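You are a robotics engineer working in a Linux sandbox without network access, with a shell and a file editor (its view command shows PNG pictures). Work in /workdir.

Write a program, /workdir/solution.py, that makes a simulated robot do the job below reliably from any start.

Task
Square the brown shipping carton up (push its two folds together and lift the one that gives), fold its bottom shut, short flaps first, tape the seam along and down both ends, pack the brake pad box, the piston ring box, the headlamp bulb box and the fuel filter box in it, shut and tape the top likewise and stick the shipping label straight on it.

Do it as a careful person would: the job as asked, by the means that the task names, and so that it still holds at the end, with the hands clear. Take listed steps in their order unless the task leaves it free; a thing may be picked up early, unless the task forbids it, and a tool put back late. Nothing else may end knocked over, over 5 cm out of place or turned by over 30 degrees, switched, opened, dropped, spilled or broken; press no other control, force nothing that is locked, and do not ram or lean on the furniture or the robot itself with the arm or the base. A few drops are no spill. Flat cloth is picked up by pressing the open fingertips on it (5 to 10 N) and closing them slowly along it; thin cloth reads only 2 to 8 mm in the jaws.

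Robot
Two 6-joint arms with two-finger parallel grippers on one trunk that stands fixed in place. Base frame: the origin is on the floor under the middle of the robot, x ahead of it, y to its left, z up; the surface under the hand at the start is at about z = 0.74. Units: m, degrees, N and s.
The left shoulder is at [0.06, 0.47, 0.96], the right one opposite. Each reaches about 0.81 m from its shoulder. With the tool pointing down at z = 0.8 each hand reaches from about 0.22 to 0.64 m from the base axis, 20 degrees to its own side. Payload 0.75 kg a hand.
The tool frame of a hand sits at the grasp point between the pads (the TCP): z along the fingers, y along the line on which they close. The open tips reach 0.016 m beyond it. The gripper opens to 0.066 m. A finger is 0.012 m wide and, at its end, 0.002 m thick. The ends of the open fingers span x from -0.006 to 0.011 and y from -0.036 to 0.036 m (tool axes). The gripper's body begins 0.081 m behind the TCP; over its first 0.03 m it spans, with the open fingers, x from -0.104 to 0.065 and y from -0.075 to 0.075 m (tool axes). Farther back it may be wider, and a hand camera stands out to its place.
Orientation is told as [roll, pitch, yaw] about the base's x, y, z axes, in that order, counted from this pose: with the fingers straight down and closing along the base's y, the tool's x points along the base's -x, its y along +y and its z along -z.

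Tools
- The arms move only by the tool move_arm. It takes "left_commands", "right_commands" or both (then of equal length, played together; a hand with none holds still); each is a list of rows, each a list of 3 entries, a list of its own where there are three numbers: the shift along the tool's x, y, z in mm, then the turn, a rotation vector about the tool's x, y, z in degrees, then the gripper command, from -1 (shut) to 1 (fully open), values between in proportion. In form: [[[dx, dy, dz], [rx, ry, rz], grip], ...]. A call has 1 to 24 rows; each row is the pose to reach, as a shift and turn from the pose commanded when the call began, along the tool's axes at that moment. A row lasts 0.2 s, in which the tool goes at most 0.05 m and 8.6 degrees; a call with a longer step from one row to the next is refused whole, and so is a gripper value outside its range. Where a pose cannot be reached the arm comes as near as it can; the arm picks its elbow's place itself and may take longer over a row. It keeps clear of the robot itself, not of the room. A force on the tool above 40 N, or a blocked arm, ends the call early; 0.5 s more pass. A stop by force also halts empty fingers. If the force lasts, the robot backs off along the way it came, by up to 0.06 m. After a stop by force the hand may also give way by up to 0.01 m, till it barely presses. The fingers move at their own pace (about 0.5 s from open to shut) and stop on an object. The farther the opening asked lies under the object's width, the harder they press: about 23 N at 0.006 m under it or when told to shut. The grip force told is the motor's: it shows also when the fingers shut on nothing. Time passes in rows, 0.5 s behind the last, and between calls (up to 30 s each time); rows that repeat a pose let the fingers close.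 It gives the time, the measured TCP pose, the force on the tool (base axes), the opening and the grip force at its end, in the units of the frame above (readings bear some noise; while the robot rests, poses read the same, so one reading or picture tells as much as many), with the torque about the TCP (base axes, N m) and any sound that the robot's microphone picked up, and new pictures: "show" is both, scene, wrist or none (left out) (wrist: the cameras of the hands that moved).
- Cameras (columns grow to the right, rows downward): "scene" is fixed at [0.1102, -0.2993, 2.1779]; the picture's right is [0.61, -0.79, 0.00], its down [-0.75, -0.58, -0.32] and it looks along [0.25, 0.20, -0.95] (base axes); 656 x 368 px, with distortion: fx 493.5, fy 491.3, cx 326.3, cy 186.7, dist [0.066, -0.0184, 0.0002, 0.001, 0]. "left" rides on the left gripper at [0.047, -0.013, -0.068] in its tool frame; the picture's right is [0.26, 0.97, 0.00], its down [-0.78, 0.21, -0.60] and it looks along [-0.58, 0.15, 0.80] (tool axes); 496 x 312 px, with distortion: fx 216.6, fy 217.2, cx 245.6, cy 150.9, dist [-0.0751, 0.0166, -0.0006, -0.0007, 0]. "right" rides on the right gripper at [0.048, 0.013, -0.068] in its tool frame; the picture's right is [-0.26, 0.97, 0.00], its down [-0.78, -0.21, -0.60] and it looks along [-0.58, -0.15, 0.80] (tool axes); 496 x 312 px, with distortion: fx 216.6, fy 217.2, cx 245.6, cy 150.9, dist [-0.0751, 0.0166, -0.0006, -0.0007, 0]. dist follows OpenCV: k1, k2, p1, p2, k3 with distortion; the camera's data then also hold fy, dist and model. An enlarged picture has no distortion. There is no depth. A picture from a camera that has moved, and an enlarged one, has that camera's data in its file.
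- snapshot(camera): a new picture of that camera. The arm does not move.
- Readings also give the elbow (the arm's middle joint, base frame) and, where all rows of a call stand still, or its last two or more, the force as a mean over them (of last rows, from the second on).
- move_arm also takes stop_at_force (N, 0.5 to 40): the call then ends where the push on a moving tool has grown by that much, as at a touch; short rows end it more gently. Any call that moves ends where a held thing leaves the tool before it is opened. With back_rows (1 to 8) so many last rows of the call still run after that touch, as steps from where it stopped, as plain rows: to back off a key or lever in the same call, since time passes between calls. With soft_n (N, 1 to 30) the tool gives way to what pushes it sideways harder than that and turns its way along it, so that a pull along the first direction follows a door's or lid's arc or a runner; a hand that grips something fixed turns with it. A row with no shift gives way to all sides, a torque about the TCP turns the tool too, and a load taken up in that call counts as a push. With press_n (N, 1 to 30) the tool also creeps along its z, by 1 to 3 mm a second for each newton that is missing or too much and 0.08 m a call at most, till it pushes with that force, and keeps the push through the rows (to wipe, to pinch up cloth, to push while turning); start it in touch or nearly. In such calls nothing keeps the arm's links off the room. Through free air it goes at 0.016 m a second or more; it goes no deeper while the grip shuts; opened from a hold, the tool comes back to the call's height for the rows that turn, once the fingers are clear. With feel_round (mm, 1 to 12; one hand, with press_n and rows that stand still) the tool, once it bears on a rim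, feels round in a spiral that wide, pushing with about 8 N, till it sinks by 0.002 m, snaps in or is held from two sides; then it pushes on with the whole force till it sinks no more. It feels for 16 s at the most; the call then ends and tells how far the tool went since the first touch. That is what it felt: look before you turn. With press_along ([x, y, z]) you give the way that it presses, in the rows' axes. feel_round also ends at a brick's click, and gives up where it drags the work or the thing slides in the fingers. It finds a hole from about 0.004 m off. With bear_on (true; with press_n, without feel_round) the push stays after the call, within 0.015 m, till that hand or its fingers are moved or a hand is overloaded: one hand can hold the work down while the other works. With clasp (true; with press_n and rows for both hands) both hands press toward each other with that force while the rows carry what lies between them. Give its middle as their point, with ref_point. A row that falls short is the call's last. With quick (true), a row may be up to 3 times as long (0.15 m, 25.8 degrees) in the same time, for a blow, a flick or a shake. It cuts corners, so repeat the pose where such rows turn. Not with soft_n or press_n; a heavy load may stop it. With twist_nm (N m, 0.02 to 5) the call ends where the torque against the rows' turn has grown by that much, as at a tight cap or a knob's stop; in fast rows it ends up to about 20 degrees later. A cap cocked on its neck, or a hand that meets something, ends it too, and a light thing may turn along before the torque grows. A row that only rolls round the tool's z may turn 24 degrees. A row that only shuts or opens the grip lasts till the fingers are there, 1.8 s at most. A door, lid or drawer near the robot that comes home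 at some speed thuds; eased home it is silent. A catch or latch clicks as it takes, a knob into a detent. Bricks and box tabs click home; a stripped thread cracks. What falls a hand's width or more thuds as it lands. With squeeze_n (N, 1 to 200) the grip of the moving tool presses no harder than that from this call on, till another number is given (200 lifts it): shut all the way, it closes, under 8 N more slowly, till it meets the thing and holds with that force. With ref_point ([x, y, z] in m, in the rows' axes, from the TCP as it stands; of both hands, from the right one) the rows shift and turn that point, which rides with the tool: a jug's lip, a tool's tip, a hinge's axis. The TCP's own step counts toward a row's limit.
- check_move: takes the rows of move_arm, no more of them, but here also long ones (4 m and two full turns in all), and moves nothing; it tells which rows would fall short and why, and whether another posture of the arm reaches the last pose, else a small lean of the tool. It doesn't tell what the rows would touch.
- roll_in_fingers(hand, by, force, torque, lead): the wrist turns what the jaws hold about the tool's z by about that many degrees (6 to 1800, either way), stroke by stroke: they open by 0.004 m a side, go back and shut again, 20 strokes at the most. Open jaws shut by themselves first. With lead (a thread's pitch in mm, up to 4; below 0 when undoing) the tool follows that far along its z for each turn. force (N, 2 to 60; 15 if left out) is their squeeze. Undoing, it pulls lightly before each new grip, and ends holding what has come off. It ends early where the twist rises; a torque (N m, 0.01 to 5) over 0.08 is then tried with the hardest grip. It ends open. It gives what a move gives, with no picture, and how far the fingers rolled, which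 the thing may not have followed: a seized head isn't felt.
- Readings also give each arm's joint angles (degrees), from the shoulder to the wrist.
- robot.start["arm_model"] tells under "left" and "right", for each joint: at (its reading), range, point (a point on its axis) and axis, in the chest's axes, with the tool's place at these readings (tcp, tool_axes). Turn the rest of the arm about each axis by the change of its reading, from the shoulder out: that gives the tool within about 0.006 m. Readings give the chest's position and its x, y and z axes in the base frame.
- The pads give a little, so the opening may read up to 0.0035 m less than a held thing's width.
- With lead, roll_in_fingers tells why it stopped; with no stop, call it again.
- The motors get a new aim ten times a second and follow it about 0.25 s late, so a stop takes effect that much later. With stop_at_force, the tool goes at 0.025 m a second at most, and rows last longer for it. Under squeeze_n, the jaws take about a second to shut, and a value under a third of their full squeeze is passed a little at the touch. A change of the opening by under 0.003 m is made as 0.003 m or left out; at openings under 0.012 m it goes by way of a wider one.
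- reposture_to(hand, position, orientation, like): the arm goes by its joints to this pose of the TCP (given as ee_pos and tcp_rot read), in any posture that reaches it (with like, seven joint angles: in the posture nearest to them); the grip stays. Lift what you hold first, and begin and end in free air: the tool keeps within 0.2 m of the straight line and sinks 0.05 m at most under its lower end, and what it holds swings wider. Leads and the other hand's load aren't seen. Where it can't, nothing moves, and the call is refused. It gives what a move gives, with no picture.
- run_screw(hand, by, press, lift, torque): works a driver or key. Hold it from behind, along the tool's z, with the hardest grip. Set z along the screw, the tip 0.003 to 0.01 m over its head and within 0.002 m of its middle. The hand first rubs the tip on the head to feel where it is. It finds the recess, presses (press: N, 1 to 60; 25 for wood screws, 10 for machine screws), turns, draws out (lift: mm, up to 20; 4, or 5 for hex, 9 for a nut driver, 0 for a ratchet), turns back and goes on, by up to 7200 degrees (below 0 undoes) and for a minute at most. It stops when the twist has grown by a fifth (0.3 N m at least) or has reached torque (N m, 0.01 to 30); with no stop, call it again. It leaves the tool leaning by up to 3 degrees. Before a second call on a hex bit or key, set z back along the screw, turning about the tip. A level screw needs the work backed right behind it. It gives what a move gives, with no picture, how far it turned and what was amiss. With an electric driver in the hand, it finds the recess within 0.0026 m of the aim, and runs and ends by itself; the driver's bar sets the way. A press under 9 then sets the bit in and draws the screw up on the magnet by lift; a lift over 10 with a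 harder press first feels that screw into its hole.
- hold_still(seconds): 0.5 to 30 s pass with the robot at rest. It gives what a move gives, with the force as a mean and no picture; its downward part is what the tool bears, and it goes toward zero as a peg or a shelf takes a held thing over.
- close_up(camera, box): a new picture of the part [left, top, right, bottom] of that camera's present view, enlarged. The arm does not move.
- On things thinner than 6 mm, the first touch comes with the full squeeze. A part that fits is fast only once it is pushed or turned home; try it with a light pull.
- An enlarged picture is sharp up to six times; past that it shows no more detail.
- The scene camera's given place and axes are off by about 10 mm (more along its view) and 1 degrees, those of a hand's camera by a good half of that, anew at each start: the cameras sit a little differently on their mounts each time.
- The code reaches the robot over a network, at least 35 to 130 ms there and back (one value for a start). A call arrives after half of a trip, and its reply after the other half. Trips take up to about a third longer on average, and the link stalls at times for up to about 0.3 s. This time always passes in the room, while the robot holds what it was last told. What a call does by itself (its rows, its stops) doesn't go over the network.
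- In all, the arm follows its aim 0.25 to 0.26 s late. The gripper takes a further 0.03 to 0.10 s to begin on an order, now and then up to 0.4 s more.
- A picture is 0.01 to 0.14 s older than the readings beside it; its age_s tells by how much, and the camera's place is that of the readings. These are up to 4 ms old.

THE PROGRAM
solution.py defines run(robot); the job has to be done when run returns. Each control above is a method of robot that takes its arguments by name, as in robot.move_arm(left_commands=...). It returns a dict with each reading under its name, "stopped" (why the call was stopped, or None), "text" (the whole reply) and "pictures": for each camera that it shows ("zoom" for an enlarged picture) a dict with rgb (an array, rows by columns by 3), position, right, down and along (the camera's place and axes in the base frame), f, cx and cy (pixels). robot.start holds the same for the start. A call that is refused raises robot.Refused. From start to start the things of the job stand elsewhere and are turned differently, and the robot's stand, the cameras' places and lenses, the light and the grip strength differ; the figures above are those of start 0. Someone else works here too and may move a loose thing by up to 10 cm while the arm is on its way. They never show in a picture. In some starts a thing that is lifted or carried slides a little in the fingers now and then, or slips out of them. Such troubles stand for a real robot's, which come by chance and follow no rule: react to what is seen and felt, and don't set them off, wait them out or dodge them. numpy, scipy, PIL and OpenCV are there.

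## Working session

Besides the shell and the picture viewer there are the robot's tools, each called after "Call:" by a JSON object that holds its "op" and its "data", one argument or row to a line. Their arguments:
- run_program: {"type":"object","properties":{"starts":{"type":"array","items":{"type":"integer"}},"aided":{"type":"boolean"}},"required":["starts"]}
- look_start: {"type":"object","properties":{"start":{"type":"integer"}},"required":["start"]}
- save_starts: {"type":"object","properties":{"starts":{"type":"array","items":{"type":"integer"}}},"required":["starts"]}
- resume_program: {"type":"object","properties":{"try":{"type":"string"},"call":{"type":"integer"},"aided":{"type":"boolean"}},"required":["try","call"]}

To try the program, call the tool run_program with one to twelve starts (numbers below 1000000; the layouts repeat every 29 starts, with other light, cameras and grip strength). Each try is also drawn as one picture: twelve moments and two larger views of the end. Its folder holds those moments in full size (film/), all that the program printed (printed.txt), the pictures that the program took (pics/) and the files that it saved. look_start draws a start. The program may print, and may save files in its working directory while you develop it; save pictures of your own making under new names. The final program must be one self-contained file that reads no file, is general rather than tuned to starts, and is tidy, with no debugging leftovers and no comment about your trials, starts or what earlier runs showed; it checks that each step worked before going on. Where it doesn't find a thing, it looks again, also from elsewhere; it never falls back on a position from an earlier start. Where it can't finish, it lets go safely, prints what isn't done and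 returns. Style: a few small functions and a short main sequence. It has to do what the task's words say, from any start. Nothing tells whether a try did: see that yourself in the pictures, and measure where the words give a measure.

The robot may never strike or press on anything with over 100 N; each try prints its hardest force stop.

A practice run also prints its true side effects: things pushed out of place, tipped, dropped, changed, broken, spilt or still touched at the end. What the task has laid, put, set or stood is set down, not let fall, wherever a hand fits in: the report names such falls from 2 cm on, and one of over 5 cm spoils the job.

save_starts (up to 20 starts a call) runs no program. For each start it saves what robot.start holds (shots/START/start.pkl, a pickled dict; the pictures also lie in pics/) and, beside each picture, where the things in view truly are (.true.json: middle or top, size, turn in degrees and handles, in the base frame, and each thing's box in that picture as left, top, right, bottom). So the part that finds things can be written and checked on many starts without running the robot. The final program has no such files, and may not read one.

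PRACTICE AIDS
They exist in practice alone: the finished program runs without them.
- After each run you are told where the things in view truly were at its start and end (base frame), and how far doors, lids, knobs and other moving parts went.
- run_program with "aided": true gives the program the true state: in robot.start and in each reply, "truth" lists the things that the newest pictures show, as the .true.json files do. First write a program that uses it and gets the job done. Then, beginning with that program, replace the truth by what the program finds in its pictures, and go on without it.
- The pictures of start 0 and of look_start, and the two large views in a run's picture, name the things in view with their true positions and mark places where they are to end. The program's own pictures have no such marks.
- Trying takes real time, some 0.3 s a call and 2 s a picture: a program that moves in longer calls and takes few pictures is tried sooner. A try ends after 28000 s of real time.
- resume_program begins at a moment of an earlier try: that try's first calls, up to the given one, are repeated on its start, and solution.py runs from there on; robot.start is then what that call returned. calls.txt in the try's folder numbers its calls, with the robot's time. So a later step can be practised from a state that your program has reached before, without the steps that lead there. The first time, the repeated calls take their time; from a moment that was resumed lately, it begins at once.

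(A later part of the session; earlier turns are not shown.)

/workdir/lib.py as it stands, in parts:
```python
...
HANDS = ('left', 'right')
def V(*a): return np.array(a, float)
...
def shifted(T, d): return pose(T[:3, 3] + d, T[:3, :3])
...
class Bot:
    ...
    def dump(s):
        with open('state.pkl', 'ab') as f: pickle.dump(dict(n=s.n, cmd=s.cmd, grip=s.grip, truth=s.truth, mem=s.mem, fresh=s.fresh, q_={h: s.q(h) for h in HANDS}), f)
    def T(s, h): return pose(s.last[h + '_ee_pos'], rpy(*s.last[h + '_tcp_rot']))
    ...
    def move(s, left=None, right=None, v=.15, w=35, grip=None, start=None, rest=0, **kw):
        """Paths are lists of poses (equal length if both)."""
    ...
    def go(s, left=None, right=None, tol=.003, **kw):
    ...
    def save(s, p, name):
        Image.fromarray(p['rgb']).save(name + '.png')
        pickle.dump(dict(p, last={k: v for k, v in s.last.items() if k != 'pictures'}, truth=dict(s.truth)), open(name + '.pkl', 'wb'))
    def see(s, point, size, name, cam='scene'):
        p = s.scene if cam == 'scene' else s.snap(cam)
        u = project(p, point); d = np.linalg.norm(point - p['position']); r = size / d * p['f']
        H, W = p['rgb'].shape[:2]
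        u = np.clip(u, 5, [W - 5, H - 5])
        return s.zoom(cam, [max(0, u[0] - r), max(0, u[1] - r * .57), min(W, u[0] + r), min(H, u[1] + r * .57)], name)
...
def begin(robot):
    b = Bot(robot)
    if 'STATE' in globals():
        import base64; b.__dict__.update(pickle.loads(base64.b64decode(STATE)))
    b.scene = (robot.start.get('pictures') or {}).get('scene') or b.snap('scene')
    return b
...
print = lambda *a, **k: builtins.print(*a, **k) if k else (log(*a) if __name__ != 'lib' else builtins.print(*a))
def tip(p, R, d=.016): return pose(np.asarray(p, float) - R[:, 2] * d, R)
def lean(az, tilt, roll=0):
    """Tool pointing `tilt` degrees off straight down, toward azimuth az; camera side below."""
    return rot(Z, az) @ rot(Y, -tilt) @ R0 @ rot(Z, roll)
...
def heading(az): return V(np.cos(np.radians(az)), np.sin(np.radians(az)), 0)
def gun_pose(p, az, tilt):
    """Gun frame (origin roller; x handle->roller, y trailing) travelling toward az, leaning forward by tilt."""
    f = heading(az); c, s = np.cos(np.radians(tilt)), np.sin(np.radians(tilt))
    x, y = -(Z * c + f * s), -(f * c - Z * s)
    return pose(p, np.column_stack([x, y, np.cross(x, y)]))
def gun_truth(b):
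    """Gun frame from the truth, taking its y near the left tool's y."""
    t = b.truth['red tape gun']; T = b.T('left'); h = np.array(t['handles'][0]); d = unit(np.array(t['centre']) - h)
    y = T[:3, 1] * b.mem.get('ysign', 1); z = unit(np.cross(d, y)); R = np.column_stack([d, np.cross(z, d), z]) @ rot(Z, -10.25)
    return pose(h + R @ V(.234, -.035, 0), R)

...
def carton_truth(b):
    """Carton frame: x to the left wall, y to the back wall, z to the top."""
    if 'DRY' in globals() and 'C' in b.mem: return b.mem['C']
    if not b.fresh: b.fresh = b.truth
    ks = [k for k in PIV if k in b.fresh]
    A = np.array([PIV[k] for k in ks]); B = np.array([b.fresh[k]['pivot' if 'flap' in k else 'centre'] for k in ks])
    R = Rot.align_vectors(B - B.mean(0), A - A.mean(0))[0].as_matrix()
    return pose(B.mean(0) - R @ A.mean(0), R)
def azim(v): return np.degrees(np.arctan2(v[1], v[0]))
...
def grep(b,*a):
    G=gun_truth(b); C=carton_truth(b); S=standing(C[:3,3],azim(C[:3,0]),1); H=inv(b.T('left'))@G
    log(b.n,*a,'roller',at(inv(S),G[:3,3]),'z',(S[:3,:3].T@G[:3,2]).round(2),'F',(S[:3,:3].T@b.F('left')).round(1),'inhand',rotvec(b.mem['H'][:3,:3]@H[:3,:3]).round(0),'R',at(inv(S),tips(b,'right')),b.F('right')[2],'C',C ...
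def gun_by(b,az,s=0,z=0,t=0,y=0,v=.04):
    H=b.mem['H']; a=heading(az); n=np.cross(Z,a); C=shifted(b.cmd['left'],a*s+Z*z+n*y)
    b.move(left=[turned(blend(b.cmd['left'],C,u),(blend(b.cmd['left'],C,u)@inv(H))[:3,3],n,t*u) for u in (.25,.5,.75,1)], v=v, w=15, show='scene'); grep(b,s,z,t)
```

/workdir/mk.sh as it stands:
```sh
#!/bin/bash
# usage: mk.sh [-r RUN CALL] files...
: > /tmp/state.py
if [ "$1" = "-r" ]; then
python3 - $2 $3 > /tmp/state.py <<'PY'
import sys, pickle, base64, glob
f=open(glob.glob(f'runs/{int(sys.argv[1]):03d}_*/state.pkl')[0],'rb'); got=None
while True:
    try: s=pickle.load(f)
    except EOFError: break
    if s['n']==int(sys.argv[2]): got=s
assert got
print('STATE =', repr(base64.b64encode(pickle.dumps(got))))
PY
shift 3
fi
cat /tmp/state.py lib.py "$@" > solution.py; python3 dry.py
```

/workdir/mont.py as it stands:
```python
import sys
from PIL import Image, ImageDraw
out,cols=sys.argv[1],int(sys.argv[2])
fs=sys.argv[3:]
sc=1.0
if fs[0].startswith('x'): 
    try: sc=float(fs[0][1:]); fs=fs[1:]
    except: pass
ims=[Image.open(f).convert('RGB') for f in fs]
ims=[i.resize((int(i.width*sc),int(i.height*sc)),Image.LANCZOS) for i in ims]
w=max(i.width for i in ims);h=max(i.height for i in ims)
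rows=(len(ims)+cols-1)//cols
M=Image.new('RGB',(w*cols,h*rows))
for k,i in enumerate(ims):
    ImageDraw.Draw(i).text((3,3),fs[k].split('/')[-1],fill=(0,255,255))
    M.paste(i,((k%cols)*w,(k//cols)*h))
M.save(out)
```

View /workdir/v/a.png

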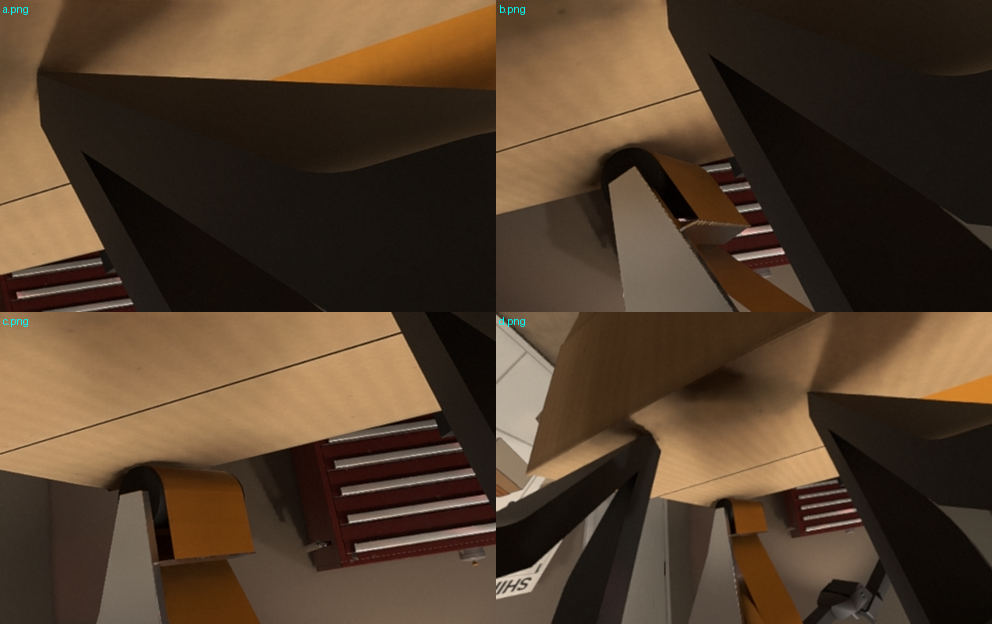

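```bash
cd /workdir && cat > e13.py <<'E'
def run(robot):
    b = begin(robot); a=heading(43); n=np.cross(Z,a); c=V(.45,.051,.876)
    by=lambda *x,**k: gun_by(b,43,*x,**k)
    def look(name,s=0):
        p=b.see(gun_truth(b)[:3,3]-a*s,.1,name,'right'); Image.fromarray(p['rgb'][::-1,::-1]).save(name+'.png')
    b.move(right=shifted(b.cmd['right'],Z*.04-n*.05))
    b.go(right=tip(c-n*.13+a*.03+Z*.10,lean(92,35))); look('a',.0)
    by(.04,0,5); by(.04,0,5); look('b',.03)
    by(.04,0,5); by(.04,0,5); by(.03,0,0); look('c',.03)
    by(.03,0,0); look('d',.0); by(.0,-.03,0); look('e',.0); by(0,-.02,0); look('f',.0)
    b.dump()
E
./mk.sh -r 32 195 e13.py
```

```text
   PLAN 196 right  reach3:0.606
   PLAN 197 right  reach0:0.606 reach1:0.613 reach2:0.621 reach3:0.629
   PLAN 206 left  reach4:0.602
   PLAN 209 left  reach0:0.602 reach1:0.605 reach2:0.608 reach3:0.611 reach4:0.614
   PLAN 212 left  reach0:0.614 reach1:0.610 reach2:0.606
 dry done
```

Call:
{"op": "resume_program", "data": {
  "try": "032_start0",
  "call": 195,
  "aided": true
}}

```text
start 0: the program ran to its end; ended at 403 s after 25 calls; force stops 0; side effects: tape gun is still touched; picture: runs/034_start0/film.png
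truly, at the start (base frame, m): brake pad box middle [0.385, -0.308, 0.764], turned -11.0 degrees; brown shipping carton inside top [0.425, 0.125, 0.828], turned -90.0 degrees; piston ring box middle [0.372, -0.407, 0.76], turned -4.0 degrees; headlamp bulb box middle [0.534, -0.327, 0.769], turned -6.0 degrees; fuel filter box middle [0.521, -0.426, 0.768], turned -9.0 degrees; shipping label middle [0.555, 0.522, 0.824], turned -90.0 degrees; brown shipping carton left bottom flap middle [0.38, 0.16, 0.749], turned to 0.0 degrees (shut 90.0, open 0.0); brown shipping carton front bottom flap middle [0.376, 0.125, 0.742], turned to 0.0 degrees (shut 90.0, open 0.0); brown shipping carton left wall middle [0.47, 0.16, 0.749], turned to 2.0 degrees (shut 90.0, open 0.0); brown shipping carton back bottom flap middle [0.376, -0.045, 0.752], turned to 0.0 degrees (shut 90.0, open 0.0); brown shipping carton back wall middle [0.47, -0.045, 0.752], turned to 178.0 degrees (shut 90.0, open 0.0); brown shipping carton left top flap middle [0.56, 0.16, 0.749], turned to 0.0 degrees (shut 90.0, open 0.0); brown shipping carton front top flap middle [0.564, 0.125, 0.742], turned to 0.0 degrees (shut 90.0, open 0.0); brown shipping carton back top flap middle [0.564, -0.045, 0.752], turned to 0.0 degrees (shut 90.0, open 0.0); spares board middle [0.463, -0.368, 0.75], turned -97.0 degrees; red tape gun middle [0.494, 0.375, 0.778], turned 0.0 degrees
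truly, at the end (base frame, m): brown shipping carton middle [0.39, 0.109, 0.876], turned -138.0 degrees; brake pad box middle [0.385, -0.308, 0.764], turned -11.0 degrees; brown shipping carton inside top [0.448, 0.045, 0.921], turned -138.0 degrees; piston ring box middle [0.372, -0.407, 0.76], turned -4.0 degrees; headlamp bulb box middle [0.534, -0.327, 0.769], turned -6.0 degrees; fuel filter box middle [0.521, -0.426, 0.768], turned -9.0 degrees; shipping label middle [0.555, 0.522, 0.824], turned -90.0 degrees; red tape gun middle [0.554, 0.142, 1.059], turned -136.0 degrees; brown shipping carton back bottom flap middle [0.483, 0.017, 0.927], turned to 90.3 degrees (shut 90.0, open 0.0); brown shipping carton left bottom flap middle [0.51, 0.099, 0.923], turned to 90.0 degrees (shut 90.0, open 0.0); brown shipping carton back wall middle [0.512, -0.015, 0.876], turned to 87.9 degrees (shut 90.0, open 0.0); brown shipping carton front bottom flap middle [0.419, 0.077, 0.927], turned to 90.1 degrees (shut 90.0, open 0.0); brown shipping carton right bottom flap middle [0.392, -0.005, 0.923], turned to 90.0 degrees (shut 90.0, open 0.0); brown shipping carton right wall middle [0.361, -0.035, 0.876], turned to 92.1 degrees (shut 90.0, open 0.0); brown shipping carton right top flap middle [0.361, -0.035, 0.787], turned to 0.1 degrees (shut 90.0, open 0.0); carton leaflet middle [0.82, 0.03, 0.873], turned -90.0 degrees
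truly, parts that move: brown shipping carton left bottom flap turns from 90 (shut) to 0 (open) degrees: 0 at the start, 0 to 90 on the way, 90 at the end; brown shipping carton front bottom flap turns from 90 (shut) to 0 (open) degrees: 0 at the start, 0 to 90.3 on the way, 90.1 at the end; brown shipping carton left wall turns from 90 (shut) to 0 (open) degrees: 2 at the start, 2 to 2 on the way, 2 at the end; brown shipping carton back bottom flap turns from 90 (shut) to 0 (open) degrees: 0 at the start, 0 to 90.3 on the way, 90.3 at the end; brown shipping carton back wall turns from 90 (shut) to 0 (open) degrees: 178 at the start, 87.9 to 178 on the way, 87.9 at the end; brown shipping carton left top flap turns from 90 (shut) to 0 (open) degrees: 0 at the start, 0 to 0 on the way, 0 at the end; brown shipping carton front top flap turns from 90 (shut) to 0 (open) degrees: 0 at the start, 0 to 0 on the way, 0 at the end; brown shipping carton back top flap turns from 90 (shut) to 0 (open) degrees: 0 at the start, -1.6 to 0 on the way, -1.6 at the end
```

```bash
cd /workdir && cat runs/034_start0/log.txt; python3 mont.py v/a.png 3 runs/034_start0/{a,b,c,d,e,f}.png
```

```text
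   PLAN 197 right  reach3:0.606
   PLAN 198 right  reach0:0.606 reach1:0.613 reach2:0.621 reach3:0.629
   PLAN 199 right  reach0:0.629 reach1:0.638 reach2:0.647 reach3:0.656
   PLAN 200 right  reach0:0.656 reach1:0.665 reach2:0.674 reach3:0.682
   NOTE 203 heard: rip
203 0.04 0 5 roller [-0.031 -0.005  0.065] z [0.02 1.   0.03] F [ -1.6 -11.2   7.1] inhand [-0.  0. -0.] R [ 0.035 -0.08   0.121] 1.1 C [0.449 0.052 0.876] 44 bbf=90 fbf=90 
   NOTE 204 heard: rip
204 0.04 0 5 roller [ 0.012 -0.005  0.065] z [0.01 1.   0.02] F [ 0.6 -7.2  3.7] inhand [-0.  1.  0.] R [ 0.035 -0.08   0.12 ] 0.0 C [0.449 0.052 0.876] 44 bbf=90 fbf=90 
207 0.04 0 5 roller [ 0.053 -0.002  0.066] z [0.   1.   0.03] F [-2.3  8.7 -7.9] inhand [-0.  1.  0.] R [ 0.035 -0.079  0.12 ] 1.4 C [0.45  0.051 0.876] 43 bbf=90 fbf=90 
208 0.04 0 5 roller [ 0.093 -0.001  0.065] z [-0.    1.    0.03] F [-4.9 12.  -9.8] inhand [-0.  1.  0.] R [ 0.035 -0.079  0.12 ] 1.1 C [0.45  0.051 0.876] 43 bbf=90 fbf=90 
   PLAN 209 left  reach4:0.602
   NOTE 209 heard: snap
209 0.03 0 0 roller [ 0.123 -0.003  0.065] z [-0.    1.    0.03] F [-4.5 10.5 -9.1] inhand [-0.  1.  0.] R [ 0.035 -0.079  0.12 ] 1.2 C [0.45  0.051 0.876] 43 bbf=90 fbf=90 
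   PLAN 212 left  reach0:0.602 reach1:0.605 reach2:0.608 reach3:0.611 reach4:0.614
212 0.03 0 0 roller [ 0.137 -0.001  0.064] z [0.   1.   0.03] F [-2.6  5.9 -4.4] inhand [-0.  0. -0.] R [ 0.036 -0.079  0.119] 0.9 C [0.45  0.051 0.876] 43 bbf=90 fbf=90 
   PLAN 215 left  reach0:0.614 reach1:0.610 reach2:0.606
215 0.0 -0.03 0 roller [0.137 0.002 0.034] z [-0.01  1.    0.03] F [  7.  -12.    7.7] inhand [-0.  0.  0.] R [ 0.038 -0.077  0.119] 1.1 C [0.45  0.048 0.876] 43 bbf=90 fbf=90 
218 0 -0.02 0 roller [0.138 0.    0.033] z [-0.03  1.    0.01] F [ 6.5 -8.  11.9] inhand [ 0. -1.  0.] R [ 0.038 -0.076  0.119] 0.1 C [0.451 0.047 0.876] 43 bbf=90 fbf=90 
```

View /workdir/v/a.png

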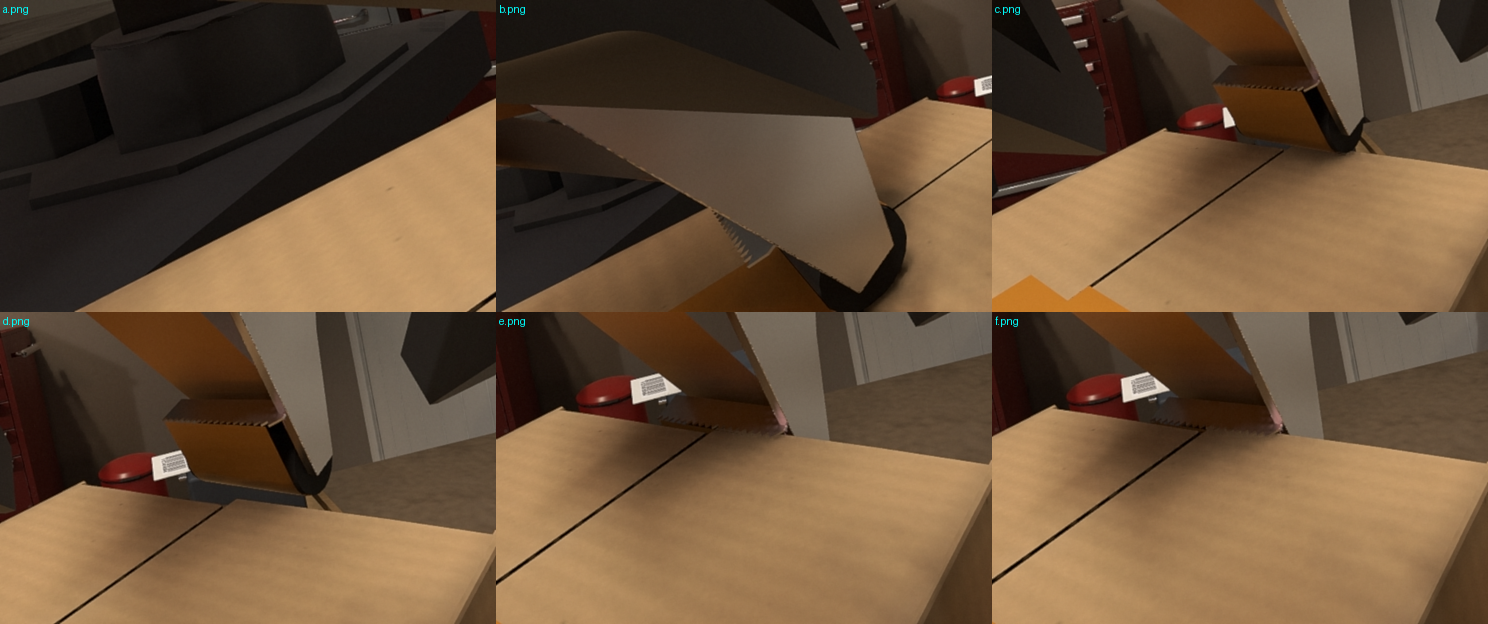

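```bash
cd /workdir && ls runs/034_start0/film runs/034_start0/pics | head -60; python3 - <<'E'
from PIL import Image
import glob
f=sorted(glob.glob('/workdir/runs/034_start0/film/*.png'))
im=Image.open(f[-1]); print(im.size); 
im=Image.open('/workdir/runs/034_start0/film.png'); print(im.size)
E
```

```text
runs/034_start0/film:
00_383s.png
01_384s.png
02_390s.png
03_392s.png
04_395s.png
05_397s.png
06_397s.png
07_398s.png
08_400s.png
09_401s.png
10_403s.png
11_403s.png

runs/034_start0/pics:
244_zoom.json
244_zoom.png
245_scene.json
245_scene.png
250_right.json
250_right.png
251_zoom.json
251_zoom.png
252_scene.json
252_scene.png
253_scene.json
253_scene.png
254_right.json
254_right.png
255_zoom.json
255_zoom.png
256_scene.json
256_scene.png
257_scene.json
257_scene.png
258_scene.json
258_scene.png
259_right.json
259_right.png
260_zoom.json
260_zoom.png
261_scene.json
261_scene.png
262_right.json
262_right.png
263_zoom.json
263_zoom.png
264_scene.json
264_scene.png
265_right.json
265_right.png
266_zoom.json
266_zoom.png
267_scene.json
267_scene.png
268_right.json
268_right.png
269_zoom.json
269_zoom.png
(640, 400)
(1280, 1000)
```

View /workdir/runs/034_start0/film.png

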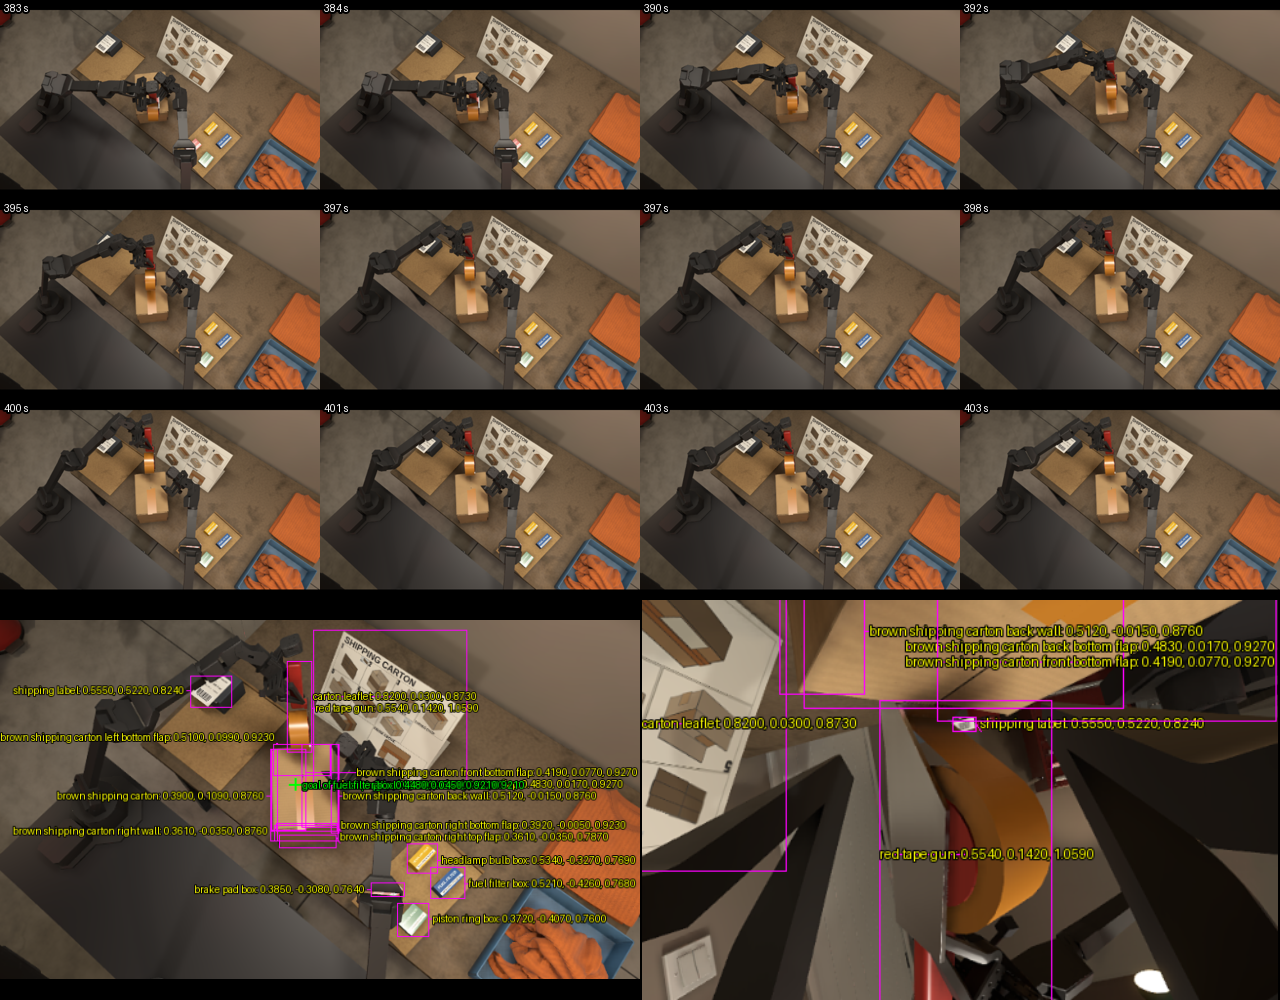

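```bash
cd /workdir
cat > e13.py <<'E'
def run(robot):
    b = begin(robot); a=heading(43); n=np.cross(Z,a); c=V(.451,.047,.876); H=b.mem['H']
    b.cmd={h:b.T(h) for h in HANDS}
    b.move(left=[shifted(b.cmd['left'],Z*.06-a*.0+n*.03),shifted(b.cmd['left'],Z*.07+n*.15)],right=tip(c-n*.13-a*.06+Z*.1,lean(90,45)),grip=dict(right=-1))
    b.see(c-a*.12+Z*.03,.09,'a')
    b.move(right=tip(c-n*.11+Z*.0,lean(90,50))); b.move(right=tip(c-n*.035+Z*.0,lean(90,50)),v=.05); b.move(right=tip(c-n*.12+Z*.0,lean(90,50)),show='scene')
    C=carton_truth(b); c=C[:3,3]; az=azim(C[:3,0]); a=heading(az); n=np.cross(Z,a)
    if 'DRY' in globals(): c=c+n*.05
    b.move(right=tip(c-n*.15+a*.03+Z*.10,lean(88,45)),grip=dict(right=1))
    P=gun_pose(c+a*.0+Z*.085,az,25); b.move(left=P@H,show='scene')
    if 'DRY' not in globals(): b.move(left=shifted(b.cmd['left'],P[:3,3]-gun_truth(b)[:3,3]),show='scene'); grep(b)
    by=lambda *x,**k: gun_by(b,az,*x,**k)
    def look(name,s=0):
        p=b.see(gun_truth(b)[:3,3]-a*s,.1,name,'right'); Image.fromarray(p['rgb'][::-1,::-1]).save(name+'.png')
    by(0,-.035); by(.04,-.004,5); look('b',.02); by(.04,-.004,5); by(.035,-.004,5); look('c',.02)
    by(.018,0,5); by(0,-.015,0); by(-.005,-.02,0);  by(0,-.02,0); b.see(c+a*.12+Z*.03,.12,'d')
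    b.dump()
E
./mk.sh -r 34 220 e13.py
```

```text
   PLAN 221 right  reach0:0.682 reach1:0.659 reach2:0.636 reach3:0.613
 dry done
```

Call:
{"op": "resume_program", "data": {
  "try": "034_start0",
  "call": 220,
  "aided": true
}}

```text
start 0: the program ran to its end; ended at 431 s after 22 calls; force stops 0; side effects: tape gun is still touched; picture: runs/035_start0/film.png
truly, at the start (base frame, m): brake pad box middle [0.385, -0.308, 0.764], turned -11.0 degrees; brown shipping carton inside top [0.425, 0.125, 0.828], turned -90.0 degrees; piston ring box middle [0.372, -0.407, 0.76], turned -4.0 degrees; headlamp bulb box middle [0.534, -0.327, 0.769], turned -6.0 degrees; fuel filter box middle [0.521, -0.426, 0.768], turned -9.0 degrees; shipping label middle [0.555, 0.522, 0.824], turned -90.0 degrees; brown shipping carton left bottom flap middle [0.38, 0.16, 0.749], turned to 0.0 degrees (shut 90.0, open 0.0); brown shipping carton front bottom flap middle [0.376, 0.125, 0.742], turned to 0.0 degrees (shut 90.0, open 0.0); brown shipping carton left wall middle [0.47, 0.16, 0.749], turned to 2.0 degrees (shut 90.0, open 0.0); brown shipping carton back bottom flap middle [0.376, -0.045, 0.752], turned to 0.0 degrees (shut 90.0, open 0.0); brown shipping carton back wall middle [0.47, -0.045, 0.752], turned to 178.0 degrees (shut 90.0, open 0.0); brown shipping carton left top flap middle [0.56, 0.16, 0.749], turned to 0.0 degrees (shut 90.0, open 0.0); brown shipping carton front top flap middle [0.564, 0.125, 0.742], turned to 0.0 degrees (shut 90.0, open 0.0); brown shipping carton back top flap middle [0.564, -0.045, 0.752], turned to 0.0 degrees (shut 90.0, open 0.0); spares board middle [0.463, -0.368, 0.75], turned -97.0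 degrees; red tape gun middle [0.494, 0.375, 0.778], turned 0.0 degrees
truly, at the end (base frame, m): brown shipping carton middle [0.352, 0.15, 0.876], turned -138.0 degrees; brake pad box middle [0.385, -0.308, 0.764], turned -11.0 degrees; brown shipping carton inside top [0.41, 0.085, 0.921], turned -138.0 degrees; piston ring box middle [0.372, -0.407, 0.76], turned -4.0 degrees; headlamp bulb box middle [0.534, -0.327, 0.769], turned -6.0 degrees; fuel filter box middle [0.521, -0.426, 0.768], turned -9.0 degrees; shipping label middle [0.555, 0.522, 0.824], turned -90.0 degrees; red tape gun middle [0.55, 0.201, 1.036], turned -147.0 degrees; brown shipping carton back bottom flap middle [0.444, 0.057, 0.927], turned to 90.3 degrees (shut 90.0, open 0.0); brown shipping carton back wall middle [0.473, 0.025, 0.876], turned to 87.9 degrees (shut 90.0, open 0.0); brown shipping carton left bottom flap middle [0.472, 0.139, 0.923], turned to 90.0 degrees (shut 90.0, open 0.0); brown shipping carton right bottom flap middle [0.353, 0.036, 0.923], turned to 90.0 degrees (shut 90.0, open 0.0); brown shipping carton left wall middle [0.503, 0.169, 0.876], turned to 92.1 degrees (shut 90.0, open 0.0); brown shipping carton front bottom flap middle [0.381, 0.118, 0.927], turned to 90.1 degrees (shut 90.0, open 0.0); brown shipping carton back top flap middle [0.474, 0.024, 0.783], turned to -1.6 degrees (shut 90.0, open 0.0); brown shipping carton right wall middle [0.322, 0.006, 0.876], turned to 92.1 degrees (shut 90.0, open 0.0)
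truly, parts that move: brown shipping carton left bottom flap turns from 90 (shut) to 0 (open) degrees: 0 at the start, 0 to 90 on the way, 90 at the end; brown shipping carton front bottom flap turns from 90 (shut) to 0 (open) degrees: 0 at the start, 0 to 90.3 on the way, 90.1 at the end; brown shipping carton left wall turns from 90 (shut) to 0 (open) degrees: 2 at the start, 2 to 92.1 on the way, 92.1 at the end; brown shipping carton back bottom flap turns from 90 (shut) to 0 (open) degrees: 0 at the start, 0 to 90.3 on the way, 90.3 at the end; brown shipping carton back wall turns from 90 (shut) to 0 (open) degrees: 178 at the start, 87.9 to 178 on the way, 87.9 at the end; brown shipping carton left top flap turns from 90 (shut) to 0 (open) degrees: 0 at the start, 0 to 0 on the way, 0 at the end; brown shipping carton front top flap turns from 90 (shut) to 0 (open) degrees: 0 at the start, 0 to 1.7 on the way, 0.7 at the end; brown shipping carton back top flap turns from 90 (shut) to 0 (open) degrees: 0 at the start, -1.6 to 0 on the way, -1.6 at the end
```

```bash
cd /workdir && cat runs/035_start0/log.txt; python3 mont.py v/a.png 2 runs/035_start0/{a,b,c,d}.png
```

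```text
   PLAN 222 right  reach0:0.606
229 roller [-0.001 -0.002  0.084] z [0.04 1.   0.03] F [-1.9  7.9 -8.9] inhand [-0.  0.  0.] R [ 0.028 -0.15   0.1  ] -1.7 C [0.412 0.087 0.876] 43 bbf=90 fbf=90 
   NOTE 230 heard: rip
230 0 -0.035 0 roller [-0.002 -0.003  0.065] z [0.02 1.   0.02] F [ 3.3 -6.2  8.6] inhand [ 0. -1.  0.] R [ 0.028 -0.148  0.1  ] -1.0 C [0.413 0.086 0.876] 43 bbf=90 fbf=90 
   NOTE 231 heard: rip, rip
231 0.04 -0.004 5 roller [ 0.023 -0.001  0.065] z [0.01 1.   0.03] F [-4.   6.2  1.9] inhand [ 0. -0.  1.] R [ 0.029 -0.148  0.1  ] -1.7 C [0.413 0.086 0.876] 43 bbf=90 fbf=90 
   NOTE 234 heard: rip
234 0.04 -0.004 5 roller [ 0.055 -0.002  0.064] z [0.01 1.   0.04] F [-5.1  7.   0.5] inhand [ 0. -1.  3.] R [ 0.028 -0.148  0.1  ] -0.7 C [0.413 0.087 0.876] 43 bbf=90 fbf=90 
   NOTE 235 heard: rip
235 0.035 -0.004 5 roller [ 0.085 -0.001  0.065] z [0.02 1.   0.04] F [-7.6  8.6 -0.7] inhand [-0. -1.  6.] R [ 0.028 -0.148  0.1  ] -0.7 C [0.413 0.087 0.876] 43 bbf=90 fbf=90 
   NOTE 238 heard: rip
238 0.018 0 5 roller [ 0.106 -0.002  0.064] z [0.03 1.   0.04] F [-9.4  8.9 -1.8] inhand [-0. -1.  5.] R [ 0.028 -0.148  0.099] -0.1 C [0.413 0.087 0.876] 43 bbf=90 fbf=90 
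239 0 -0.015 0 roller [ 0.103 -0.004  0.064] z [-0.    1.    0.06] F [ 8.7 -8.6 11.3] inhand [-0. -1.  7.] R [ 0.028 -0.148  0.099] 0.1 C [0.413 0.087 0.876] 43 bbf=90 fbf=90 
   NOTE 240 heard: rip
240 -0.005 -0.02 0 roller [0.077 0.006 0.063] z [0.04 0.99 0.12] F [ 9.7 -9.1  8. ] inhand [-0. -5. 14.] R [ 0.028 -0.15   0.099] -0.9 C [0.412 0.088 0.876] 43 bbf=90 fbf=90 
241 0 -0.02 0 roller [0.065 0.012 0.064] z [0.05 0.98 0.17] F [ 8.4 -9.6 10. ] inhand [-1. -7. 17.] R [ 0.028 -0.15   0.099] -0.3 C [0.412 0.088 0.876] 43 bbf=90 fbf=90 
```

View /workdir/v/a.png

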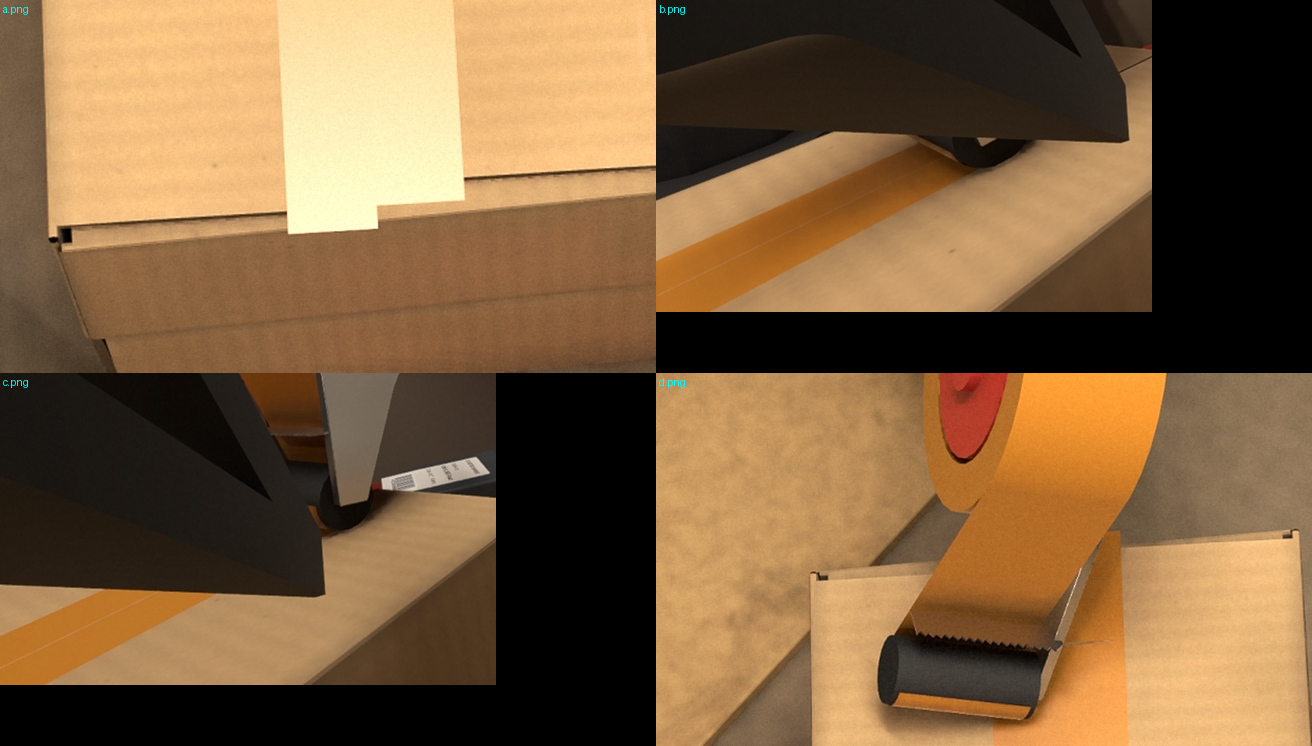

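```bash
cd /workdir
cat >> lib.py <<'E'
def gun_to(b,P,n=1):
    b.move(left=P@b.mem['H'],show='scene')
    for k in range(n):
        if 'DRY' not in globals(): b.move(left=shifted(b.cmd['left'],P[:3,3]-gun_truth(b)[:3,3]),show='scene')
    grep(b,'to')
E
cat > e13.py <<'E'
def run(robot):
    b = begin(robot); az=43; a=heading(az); n=np.cross(Z,a); c=V(.412,.087,.876); H=b.mem['H']
    by=lambda *x,**k: gun_by(b,az,*x,**k)
    b.see(V(.80,.03,.88),.2,'card')
    b.move(left=gun_pose(c-a*.17+Z*.1,az,-20)@H)
    b.go(right=tip(c-n*.04+a*.03+Z*.075,lean(100,45)),grip=dict(right=-1)); b.move(right=shifted(b.cmd['right'],-Z*.024),v=.04)
    gun_to(b,gun_pose(c-a*.16+Z*.01,az,-25))
    by(.03); by(.015); by(.015); by(.01); by(0,.015); by(0,.015); by(-.05,0)
    b.move(left=shifted(b.cmd['left'],n*.15+Z*.03+a*.05)); b.see(c-a*.12+Z*.03,.09,'a')
    b.dump()
E
./mk.sh -r 35 229 e13.py
```

```text
   PLAN 231 left  reach11:0.609
   PLAN 234 left  reach0:0.609
 dry done
```

```bash
cd /workdir && sed -i 's/c-a\*.17+Z\*.1,az,-20/c-a*.165+Z*.09,az,-5/; s/c-a\*.16+Z\*.01,az,-25/c-a*.16+Z*.01,az,-20/' e13.py && ./mk.sh -r 35 229 e13.py
```

```text
 dry done
```

Call:
{"op": "resume_program", "data": {
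  "try": "035_start0",
  "call": 229,
  "aided": true
}}

```text
start 0: the program ran to its end; ended at 435 s after 15 calls; force stops 0; side effects: spares carton back bottom is still touched; tape gun is still touched; picture: runs/036_start0/film.png
truly, at the start (base frame, m): brake pad box middle [0.385, -0.308, 0.764], turned -11.0 degrees; brown shipping carton inside top [0.425, 0.125, 0.828], turned -90.0 degrees; piston ring box middle [0.372, -0.407, 0.76], turned -4.0 degrees; headlamp bulb box middle [0.534, -0.327, 0.769], turned -6.0 degrees; fuel filter box middle [0.521, -0.426, 0.768], turned -9.0 degrees; shipping label middle [0.555, 0.522, 0.824], turned -90.0 degrees; brown shipping carton left bottom flap middle [0.38, 0.16, 0.749], turned to 0.0 degrees (shut 90.0, open 0.0); brown shipping carton front bottom flap middle [0.376, 0.125, 0.742], turned to 0.0 degrees (shut 90.0, open 0.0); brown shipping carton left wall middle [0.47, 0.16, 0.749], turned to 2.0 degrees (shut 90.0, open 0.0); brown shipping carton back bottom flap middle [0.376, -0.045, 0.752], turned to 0.0 degrees (shut 90.0, open 0.0); brown shipping carton back wall middle [0.47, -0.045, 0.752], turned to 178.0 degrees (shut 90.0, open 0.0); brown shipping carton left top flap middle [0.56, 0.16, 0.749], turned to 0.0 degrees (shut 90.0, open 0.0); brown shipping carton front top flap middle [0.564, 0.125, 0.742], turned to 0.0 degrees (shut 90.0, open 0.0); brown shipping carton back top flap middle [0.564, -0.045, 0.752], turned to 0.0 degrees (shut 90.0, open 0.0); spares board middle [0.463, -0.368, 0.75], turned -97.0 degrees; red tape gun middle [0.494, 0.375, 0.778], turned 0.0 degrees
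truly, at the end (base frame, m): brown shipping carton middle [0.365, 0.164, 0.876], turned -145.0 degrees; brake pad box middle [0.385, -0.308, 0.764], turned -11.0 degrees; brown shipping carton inside top [0.415, 0.093, 0.921], turned -145.0 degrees; piston ring box middle [0.372, -0.407, 0.76], turned -4.0 degrees; headlamp bulb box middle [0.534, -0.327, 0.769], turned -6.0 degrees; fuel filter box middle [0.521, -0.426, 0.768], turned -9.0 degrees; shipping label middle [0.555, 0.522, 0.824], turned -90.0 degrees; brown shipping carton back bottom flap middle [0.445, 0.06, 0.927], turned to 90.3 degrees (shut 90.0, open 0.0); brown shipping carton left bottom flap middle [0.483, 0.138, 0.923], turned to 90.0 degrees (shut 90.0, open 0.0); red tape gun middle [0.177, 0.066, 1.054], turned 46.0 degrees; brown shipping carton back wall middle [0.47, 0.025, 0.876], turned to 87.9 degrees (shut 90.0, open 0.0); brown shipping carton front bottom flap middle [0.39, 0.128, 0.927], turned to 90.0 degrees (shut 90.0, open 0.0); brown shipping carton right bottom flap middle [0.352, 0.051, 0.923], turned to 90.0 degrees (shut 90.0, open 0.0); brown shipping carton right wall middle [0.318, 0.024, 0.876], turned to 92.1 degrees (shut 90.0, open 0.0); brown shipping carton back top flap middle [0.47, 0.025, 0.783], turned to 0.1 degrees (shut 90.0, open 0.0); brown shipping carton front top flap middle [0.366, 0.163, 0.783], turned to 0.9 degrees (shut 90.0, open 0.0)
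truly, parts that move: brown shipping carton left bottom flap turns from 90 (shut) to 0 (open) degrees: 0 at the start, 0 to 90 on the way, 90 at the end; brown shipping carton front bottom flap turns from 90 (shut) to 0 (open) degrees: 0 at the start, 0 to 90.1 on the way, 90 at the end; brown shipping carton left wall turns from 90 (shut) to 0 (open) degrees: 2 at the start, 2 to 2 on the way, 2 at the end; brown shipping carton back bottom flap turns from 90 (shut) to 0 (open) degrees: 0 at the start, 0 to 90.3 on the way, 90.3 at the end; brown shipping carton back wall turns from 90 (shut) to 0 (open) degrees: 178 at the start, 87.9 to 178 on the way, 87.9 at the end; brown shipping carton left top flap turns from 90 (shut) to 0 (open) degrees: 0 at the start, 0 to 0 on the way, 0 at the end; brown shipping carton front top flap turns from 90 (shut) to 0 (open) degrees: 0 at the start, 0 to 0.9 on the way, 0.9 at the end; brown shipping carton back top flap turns from 90 (shut) to 0 (open) degrees: 0 at the start, -1.6 to 0.1 on the way, 0.1 at the end
```

```bash
cd /workdir && cat runs/036_start0/log.txt; python3 mont.py v/a.png 2 runs/036_start0/{card,a}.png
```

```text
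   NOTE 231 heard: rip
   NOTE 234 heard: snap
235 to roller [-0.157 -0.001  0.005] z [0.03 1.   0.02] F [ 6.7  7.4 -7.2] inhand [-0.  1.  0.] R [ 0.028 -0.039  0.065] 11.2 C [0.414 0.089 0.876] 43 bbf=90 fbf=90 
236 0.03 0 0 roller [-0.137  0.002 -0.008] z [0.03 1.   0.05] F [ -9.1 -11.6  -2.1] inhand [-0.  0.  0.] R [ 0.028 -0.039  0.065] 10.6 C [0.414 0.089 0.876] 43 bbf=90 fbf=90 
237 0.015 0 0 roller [-0.135  0.002 -0.008] z [0.03 1.   0.04] F [-11.  -10.6  -1.8] inhand [ 0. -0.  0.] R [ 0.029 -0.039  0.065] 9.7 C [0.414 0.089 0.876] 43 bbf=90 fbf=90 
238 0.015 0 0 roller [-0.136  0.002 -0.013] z [0.02 1.   0.04] F [-10.9 -10.4  -1.8] inhand [-0.  0.  3.] R [ 0.029 -0.039  0.065] 8.7 C [0.414 0.09  0.876] 42 bbf=90 fbf=90 
239 0.01 0 0 roller [-0.137  0.002 -0.018] z [0.02 1.   0.03] F [-10.7 -10.   -2.9] inhand [0. 0. 6.] R [ 0.029 -0.039  0.065] 9.2 C [0.414 0.09  0.876] 42 bbf=90 fbf=90 
240 0 0.015 0 roller [-0.137  0.004 -0.007] z [0.01 1.   0.04] F [-4.5 -1.4 -8.1] inhand [0. 0. 6.] R [ 0.029 -0.039  0.065] 8.7 C [0.414 0.09  0.876] 42 bbf=90 fbf=90 
   NOTE 241 heard: rip
241 0 0.015 0 roller [-0.135  0.003  0.008] z [0.01 1.   0.03] F [-3.8  1.  -8.3] inhand [0. 0. 6.] R [ 0.029 -0.039  0.065] 9.0 C [0.414 0.09  0.876] 42 bbf=90 fbf=90 
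242 -0.05 0 0 roller [-0.143 -0.001  0.033] z [0.02 1.   0.04] F [ 6.  10.  -8.1] inhand [-0.  0.  1.] R [ 0.029 -0.039  0.065] 9.5 C [0.414 0.09  0.876] 42 bbf=90 fbf=90 
   NOTE 243 heard: snap
```

View /workdir/v/a.png

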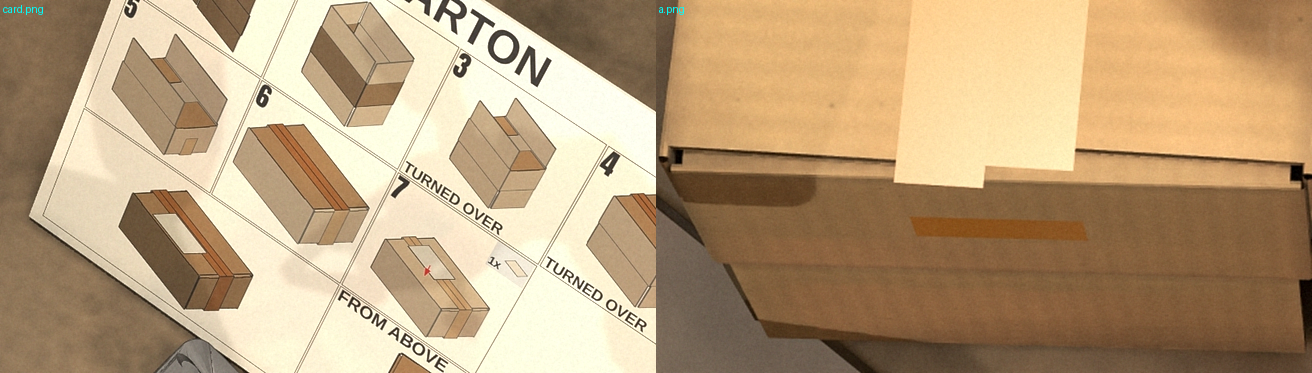

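```bash
cd /workdir && cat > e13.py <<'E'
def run(robot):
    b = begin(robot); az=43; a=heading(az); n=np.cross(Z,a); c=V(.414,.089,.876); H=b.mem['H']
    by=lambda *x,**k: gun_by(b,az,*x,**k)
    by(.015,.028,15)
    for k in range(8): by(.006)
    by(0,.015); by(-.008,.015); by(-.008,.015);  by(-.008,.0); by(.02,-.005,10); by(.04,-.003)
    b.move(left=shifted(b.cmd['left'],Z*.04)); b.move(left=shifted(b.cmd['left'],n*.15+a*.1)); b.see(c-a*.12+Z*.03,.09,'a')
    b.move(right=[shifted(b.cmd['right'],Z*.04),tip(c-n*.05-a*.04+Z*.075,lean(100,45))]);b.go(right=tip(c-n*.05-a*.04+Z*.075,lean(100,45))); b.move(right=shifted(b.cmd['right'],-Z*.024),v=.04)
    b.move(left=gun_pose(c+a*.16+Z*.1,az,40)@H)
    gun_to(b,gun_pose(c+a*.155+Z*.025,az,45))
    for k in range(8): by(-.007)
    by(0,-.015);by(0,-.015); by(0,0,-10); by(0,0,-10); by(0,0,-10); by(.03,0,0)
    b.dump()
E
./mk.sh -r 36 235 e13.py
```

```text
   PLAN 254 right  reach2:0.606
   PLAN 257 left  reach10:0.614
   PLAN 258 left  reach0:0.614 reach1:0.604
 dry done
```

Call:
{"op": "resume_program", "data": {
  "try": "036_start0",
  "call": 235,
  "aided": true
}}

```text
start 0: the program ran to its end; ended at 482 s after 40 calls; force stops 0; side effects: spares carton back bottom is still touched; tape gun is still touched; picture: runs/037_start0/film.png
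truly, at the start (base frame, m): brake pad box middle [0.385, -0.308, 0.764], turned -11.0 degrees; brown shipping carton inside top [0.425, 0.125, 0.828], turned -90.0 degrees; piston ring box middle [0.372, -0.407, 0.76], turned -4.0 degrees; headlamp bulb box middle [0.534, -0.327, 0.769], turned -6.0 degrees; fuel filter box middle [0.521, -0.426, 0.768], turned -9.0 degrees; shipping label middle [0.555, 0.522, 0.824], turned -90.0 degrees; brown shipping carton left bottom flap middle [0.38, 0.16, 0.749], turned to 0.0 degrees (shut 90.0, open 0.0); brown shipping carton front bottom flap middle [0.376, 0.125, 0.742], turned to 0.0 degrees (shut 90.0, open 0.0); brown shipping carton left wall middle [0.47, 0.16, 0.749], turned to 2.0 degrees (shut 90.0, open 0.0); brown shipping carton back bottom flap middle [0.376, -0.045, 0.752], turned to 0.0 degrees (shut 90.0, open 0.0); brown shipping carton back wall middle [0.47, -0.045, 0.752], turned to 178.0 degrees (shut 90.0, open 0.0); brown shipping carton left top flap middle [0.56, 0.16, 0.749], turned to 0.0 degrees (shut 90.0, open 0.0); brown shipping carton front top flap middle [0.564, 0.125, 0.742], turned to 0.0 degrees (shut 90.0, open 0.0); brown shipping carton back top flap middle [0.564, -0.045, 0.752], turned to 0.0 degrees (shut 90.0, open 0.0); spares board middle [0.463, -0.368, 0.75], turned -97.0 degrees; red tape gun middle [0.494, 0.375, 0.778], turned 0.0 degrees
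truly, at the end (base frame, m): brown shipping carton middle [0.34, 0.133, 0.876], turned -141.0 degrees; brake pad box middle [0.385, -0.308, 0.764], turned -11.0 degrees; brown shipping carton inside top [0.394, 0.066, 0.921], turned -141.0 degrees; piston ring box middle [0.372, -0.407, 0.76], turned -4.0 degrees; headlamp bulb box middle [0.534, -0.327, 0.769], turned -6.0 degrees; fuel filter box middle [0.521, -0.426, 0.768], turned -9.0 degrees; shipping label middle [0.555, 0.522, 0.824], turned -90.0 degrees; brown shipping carton back bottom flap middle [0.427, 0.036, 0.927], turned to 90.2 degrees (shut 90.0, open 0.0); brown shipping carton back wall middle [0.454, 0.002, 0.876], turned to 87.9 degrees (shut 90.0, open 0.0); red tape gun middle [0.498, 0.159, 1.031], turned -144.0 degrees; brown shipping carton right bottom flap middle [0.335, 0.019, 0.923], turned to 89.9 degrees (shut 90.0, open 0.0); brown shipping carton front bottom flap middle [0.367, 0.1, 0.927], turned to 89.7 degrees (shut 90.0, open 0.0); brown shipping carton left bottom flap middle [0.459, 0.116, 0.923], turned to 89.9 degrees (shut 90.0, open 0.0); brown shipping carton right wall middle [0.302, -0.009, 0.876], turned to 92.1 degrees (shut 90.0, open 0.0); brown shipping carton left wall middle [0.492, 0.144, 0.876], turned to 92.1 degrees (shut 90.0, open 0.0); brown shipping carton back top flap middle [0.454, 0.002, 0.783], turned to -0.2 degrees (shut 90.0, open 0.0)
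truly, parts that move: brown shipping carton left bottom flap turns from 90 (shut) to 0 (open) degrees: 0 at the start, 0 to 90 on the way, 89.9 at the end; brown shipping carton front bottom flap turns from 90 (shut) to 0 (open) degrees: 0 at the start, 0 to 90.1 on the way, 89.7 at the end; brown shipping carton left wall turns from 90 (shut) to 0 (open) degrees: 2 at the start, 2 to 92.1 on the way, 92.1 at the end; brown shipping carton back bottom flap turns from 90 (shut) to 0 (open) degrees: 0 at the start, 0 to 90.3 on the way, 90.2 at the end; brown shipping carton back wall turns from 90 (shut) to 0 (open) degrees: 178 at the start, 87.9 to 178 on the way, 87.9 at the end; brown shipping carton left top flap turns from 90 (shut) to 0 (open) degrees: 0 at the start, 0 to 0 on the way, 0 at the end; brown shipping carton front top flap turns from 90 (shut) to 0 (open) degrees: 0 at the start, 0 to 0 on the way, 0 at the end; brown shipping carton back top flap turns from 90 (shut) to 0 (open) degrees: 0 at the start, -1.6 to 0 on the way, -0.2 at the end
```

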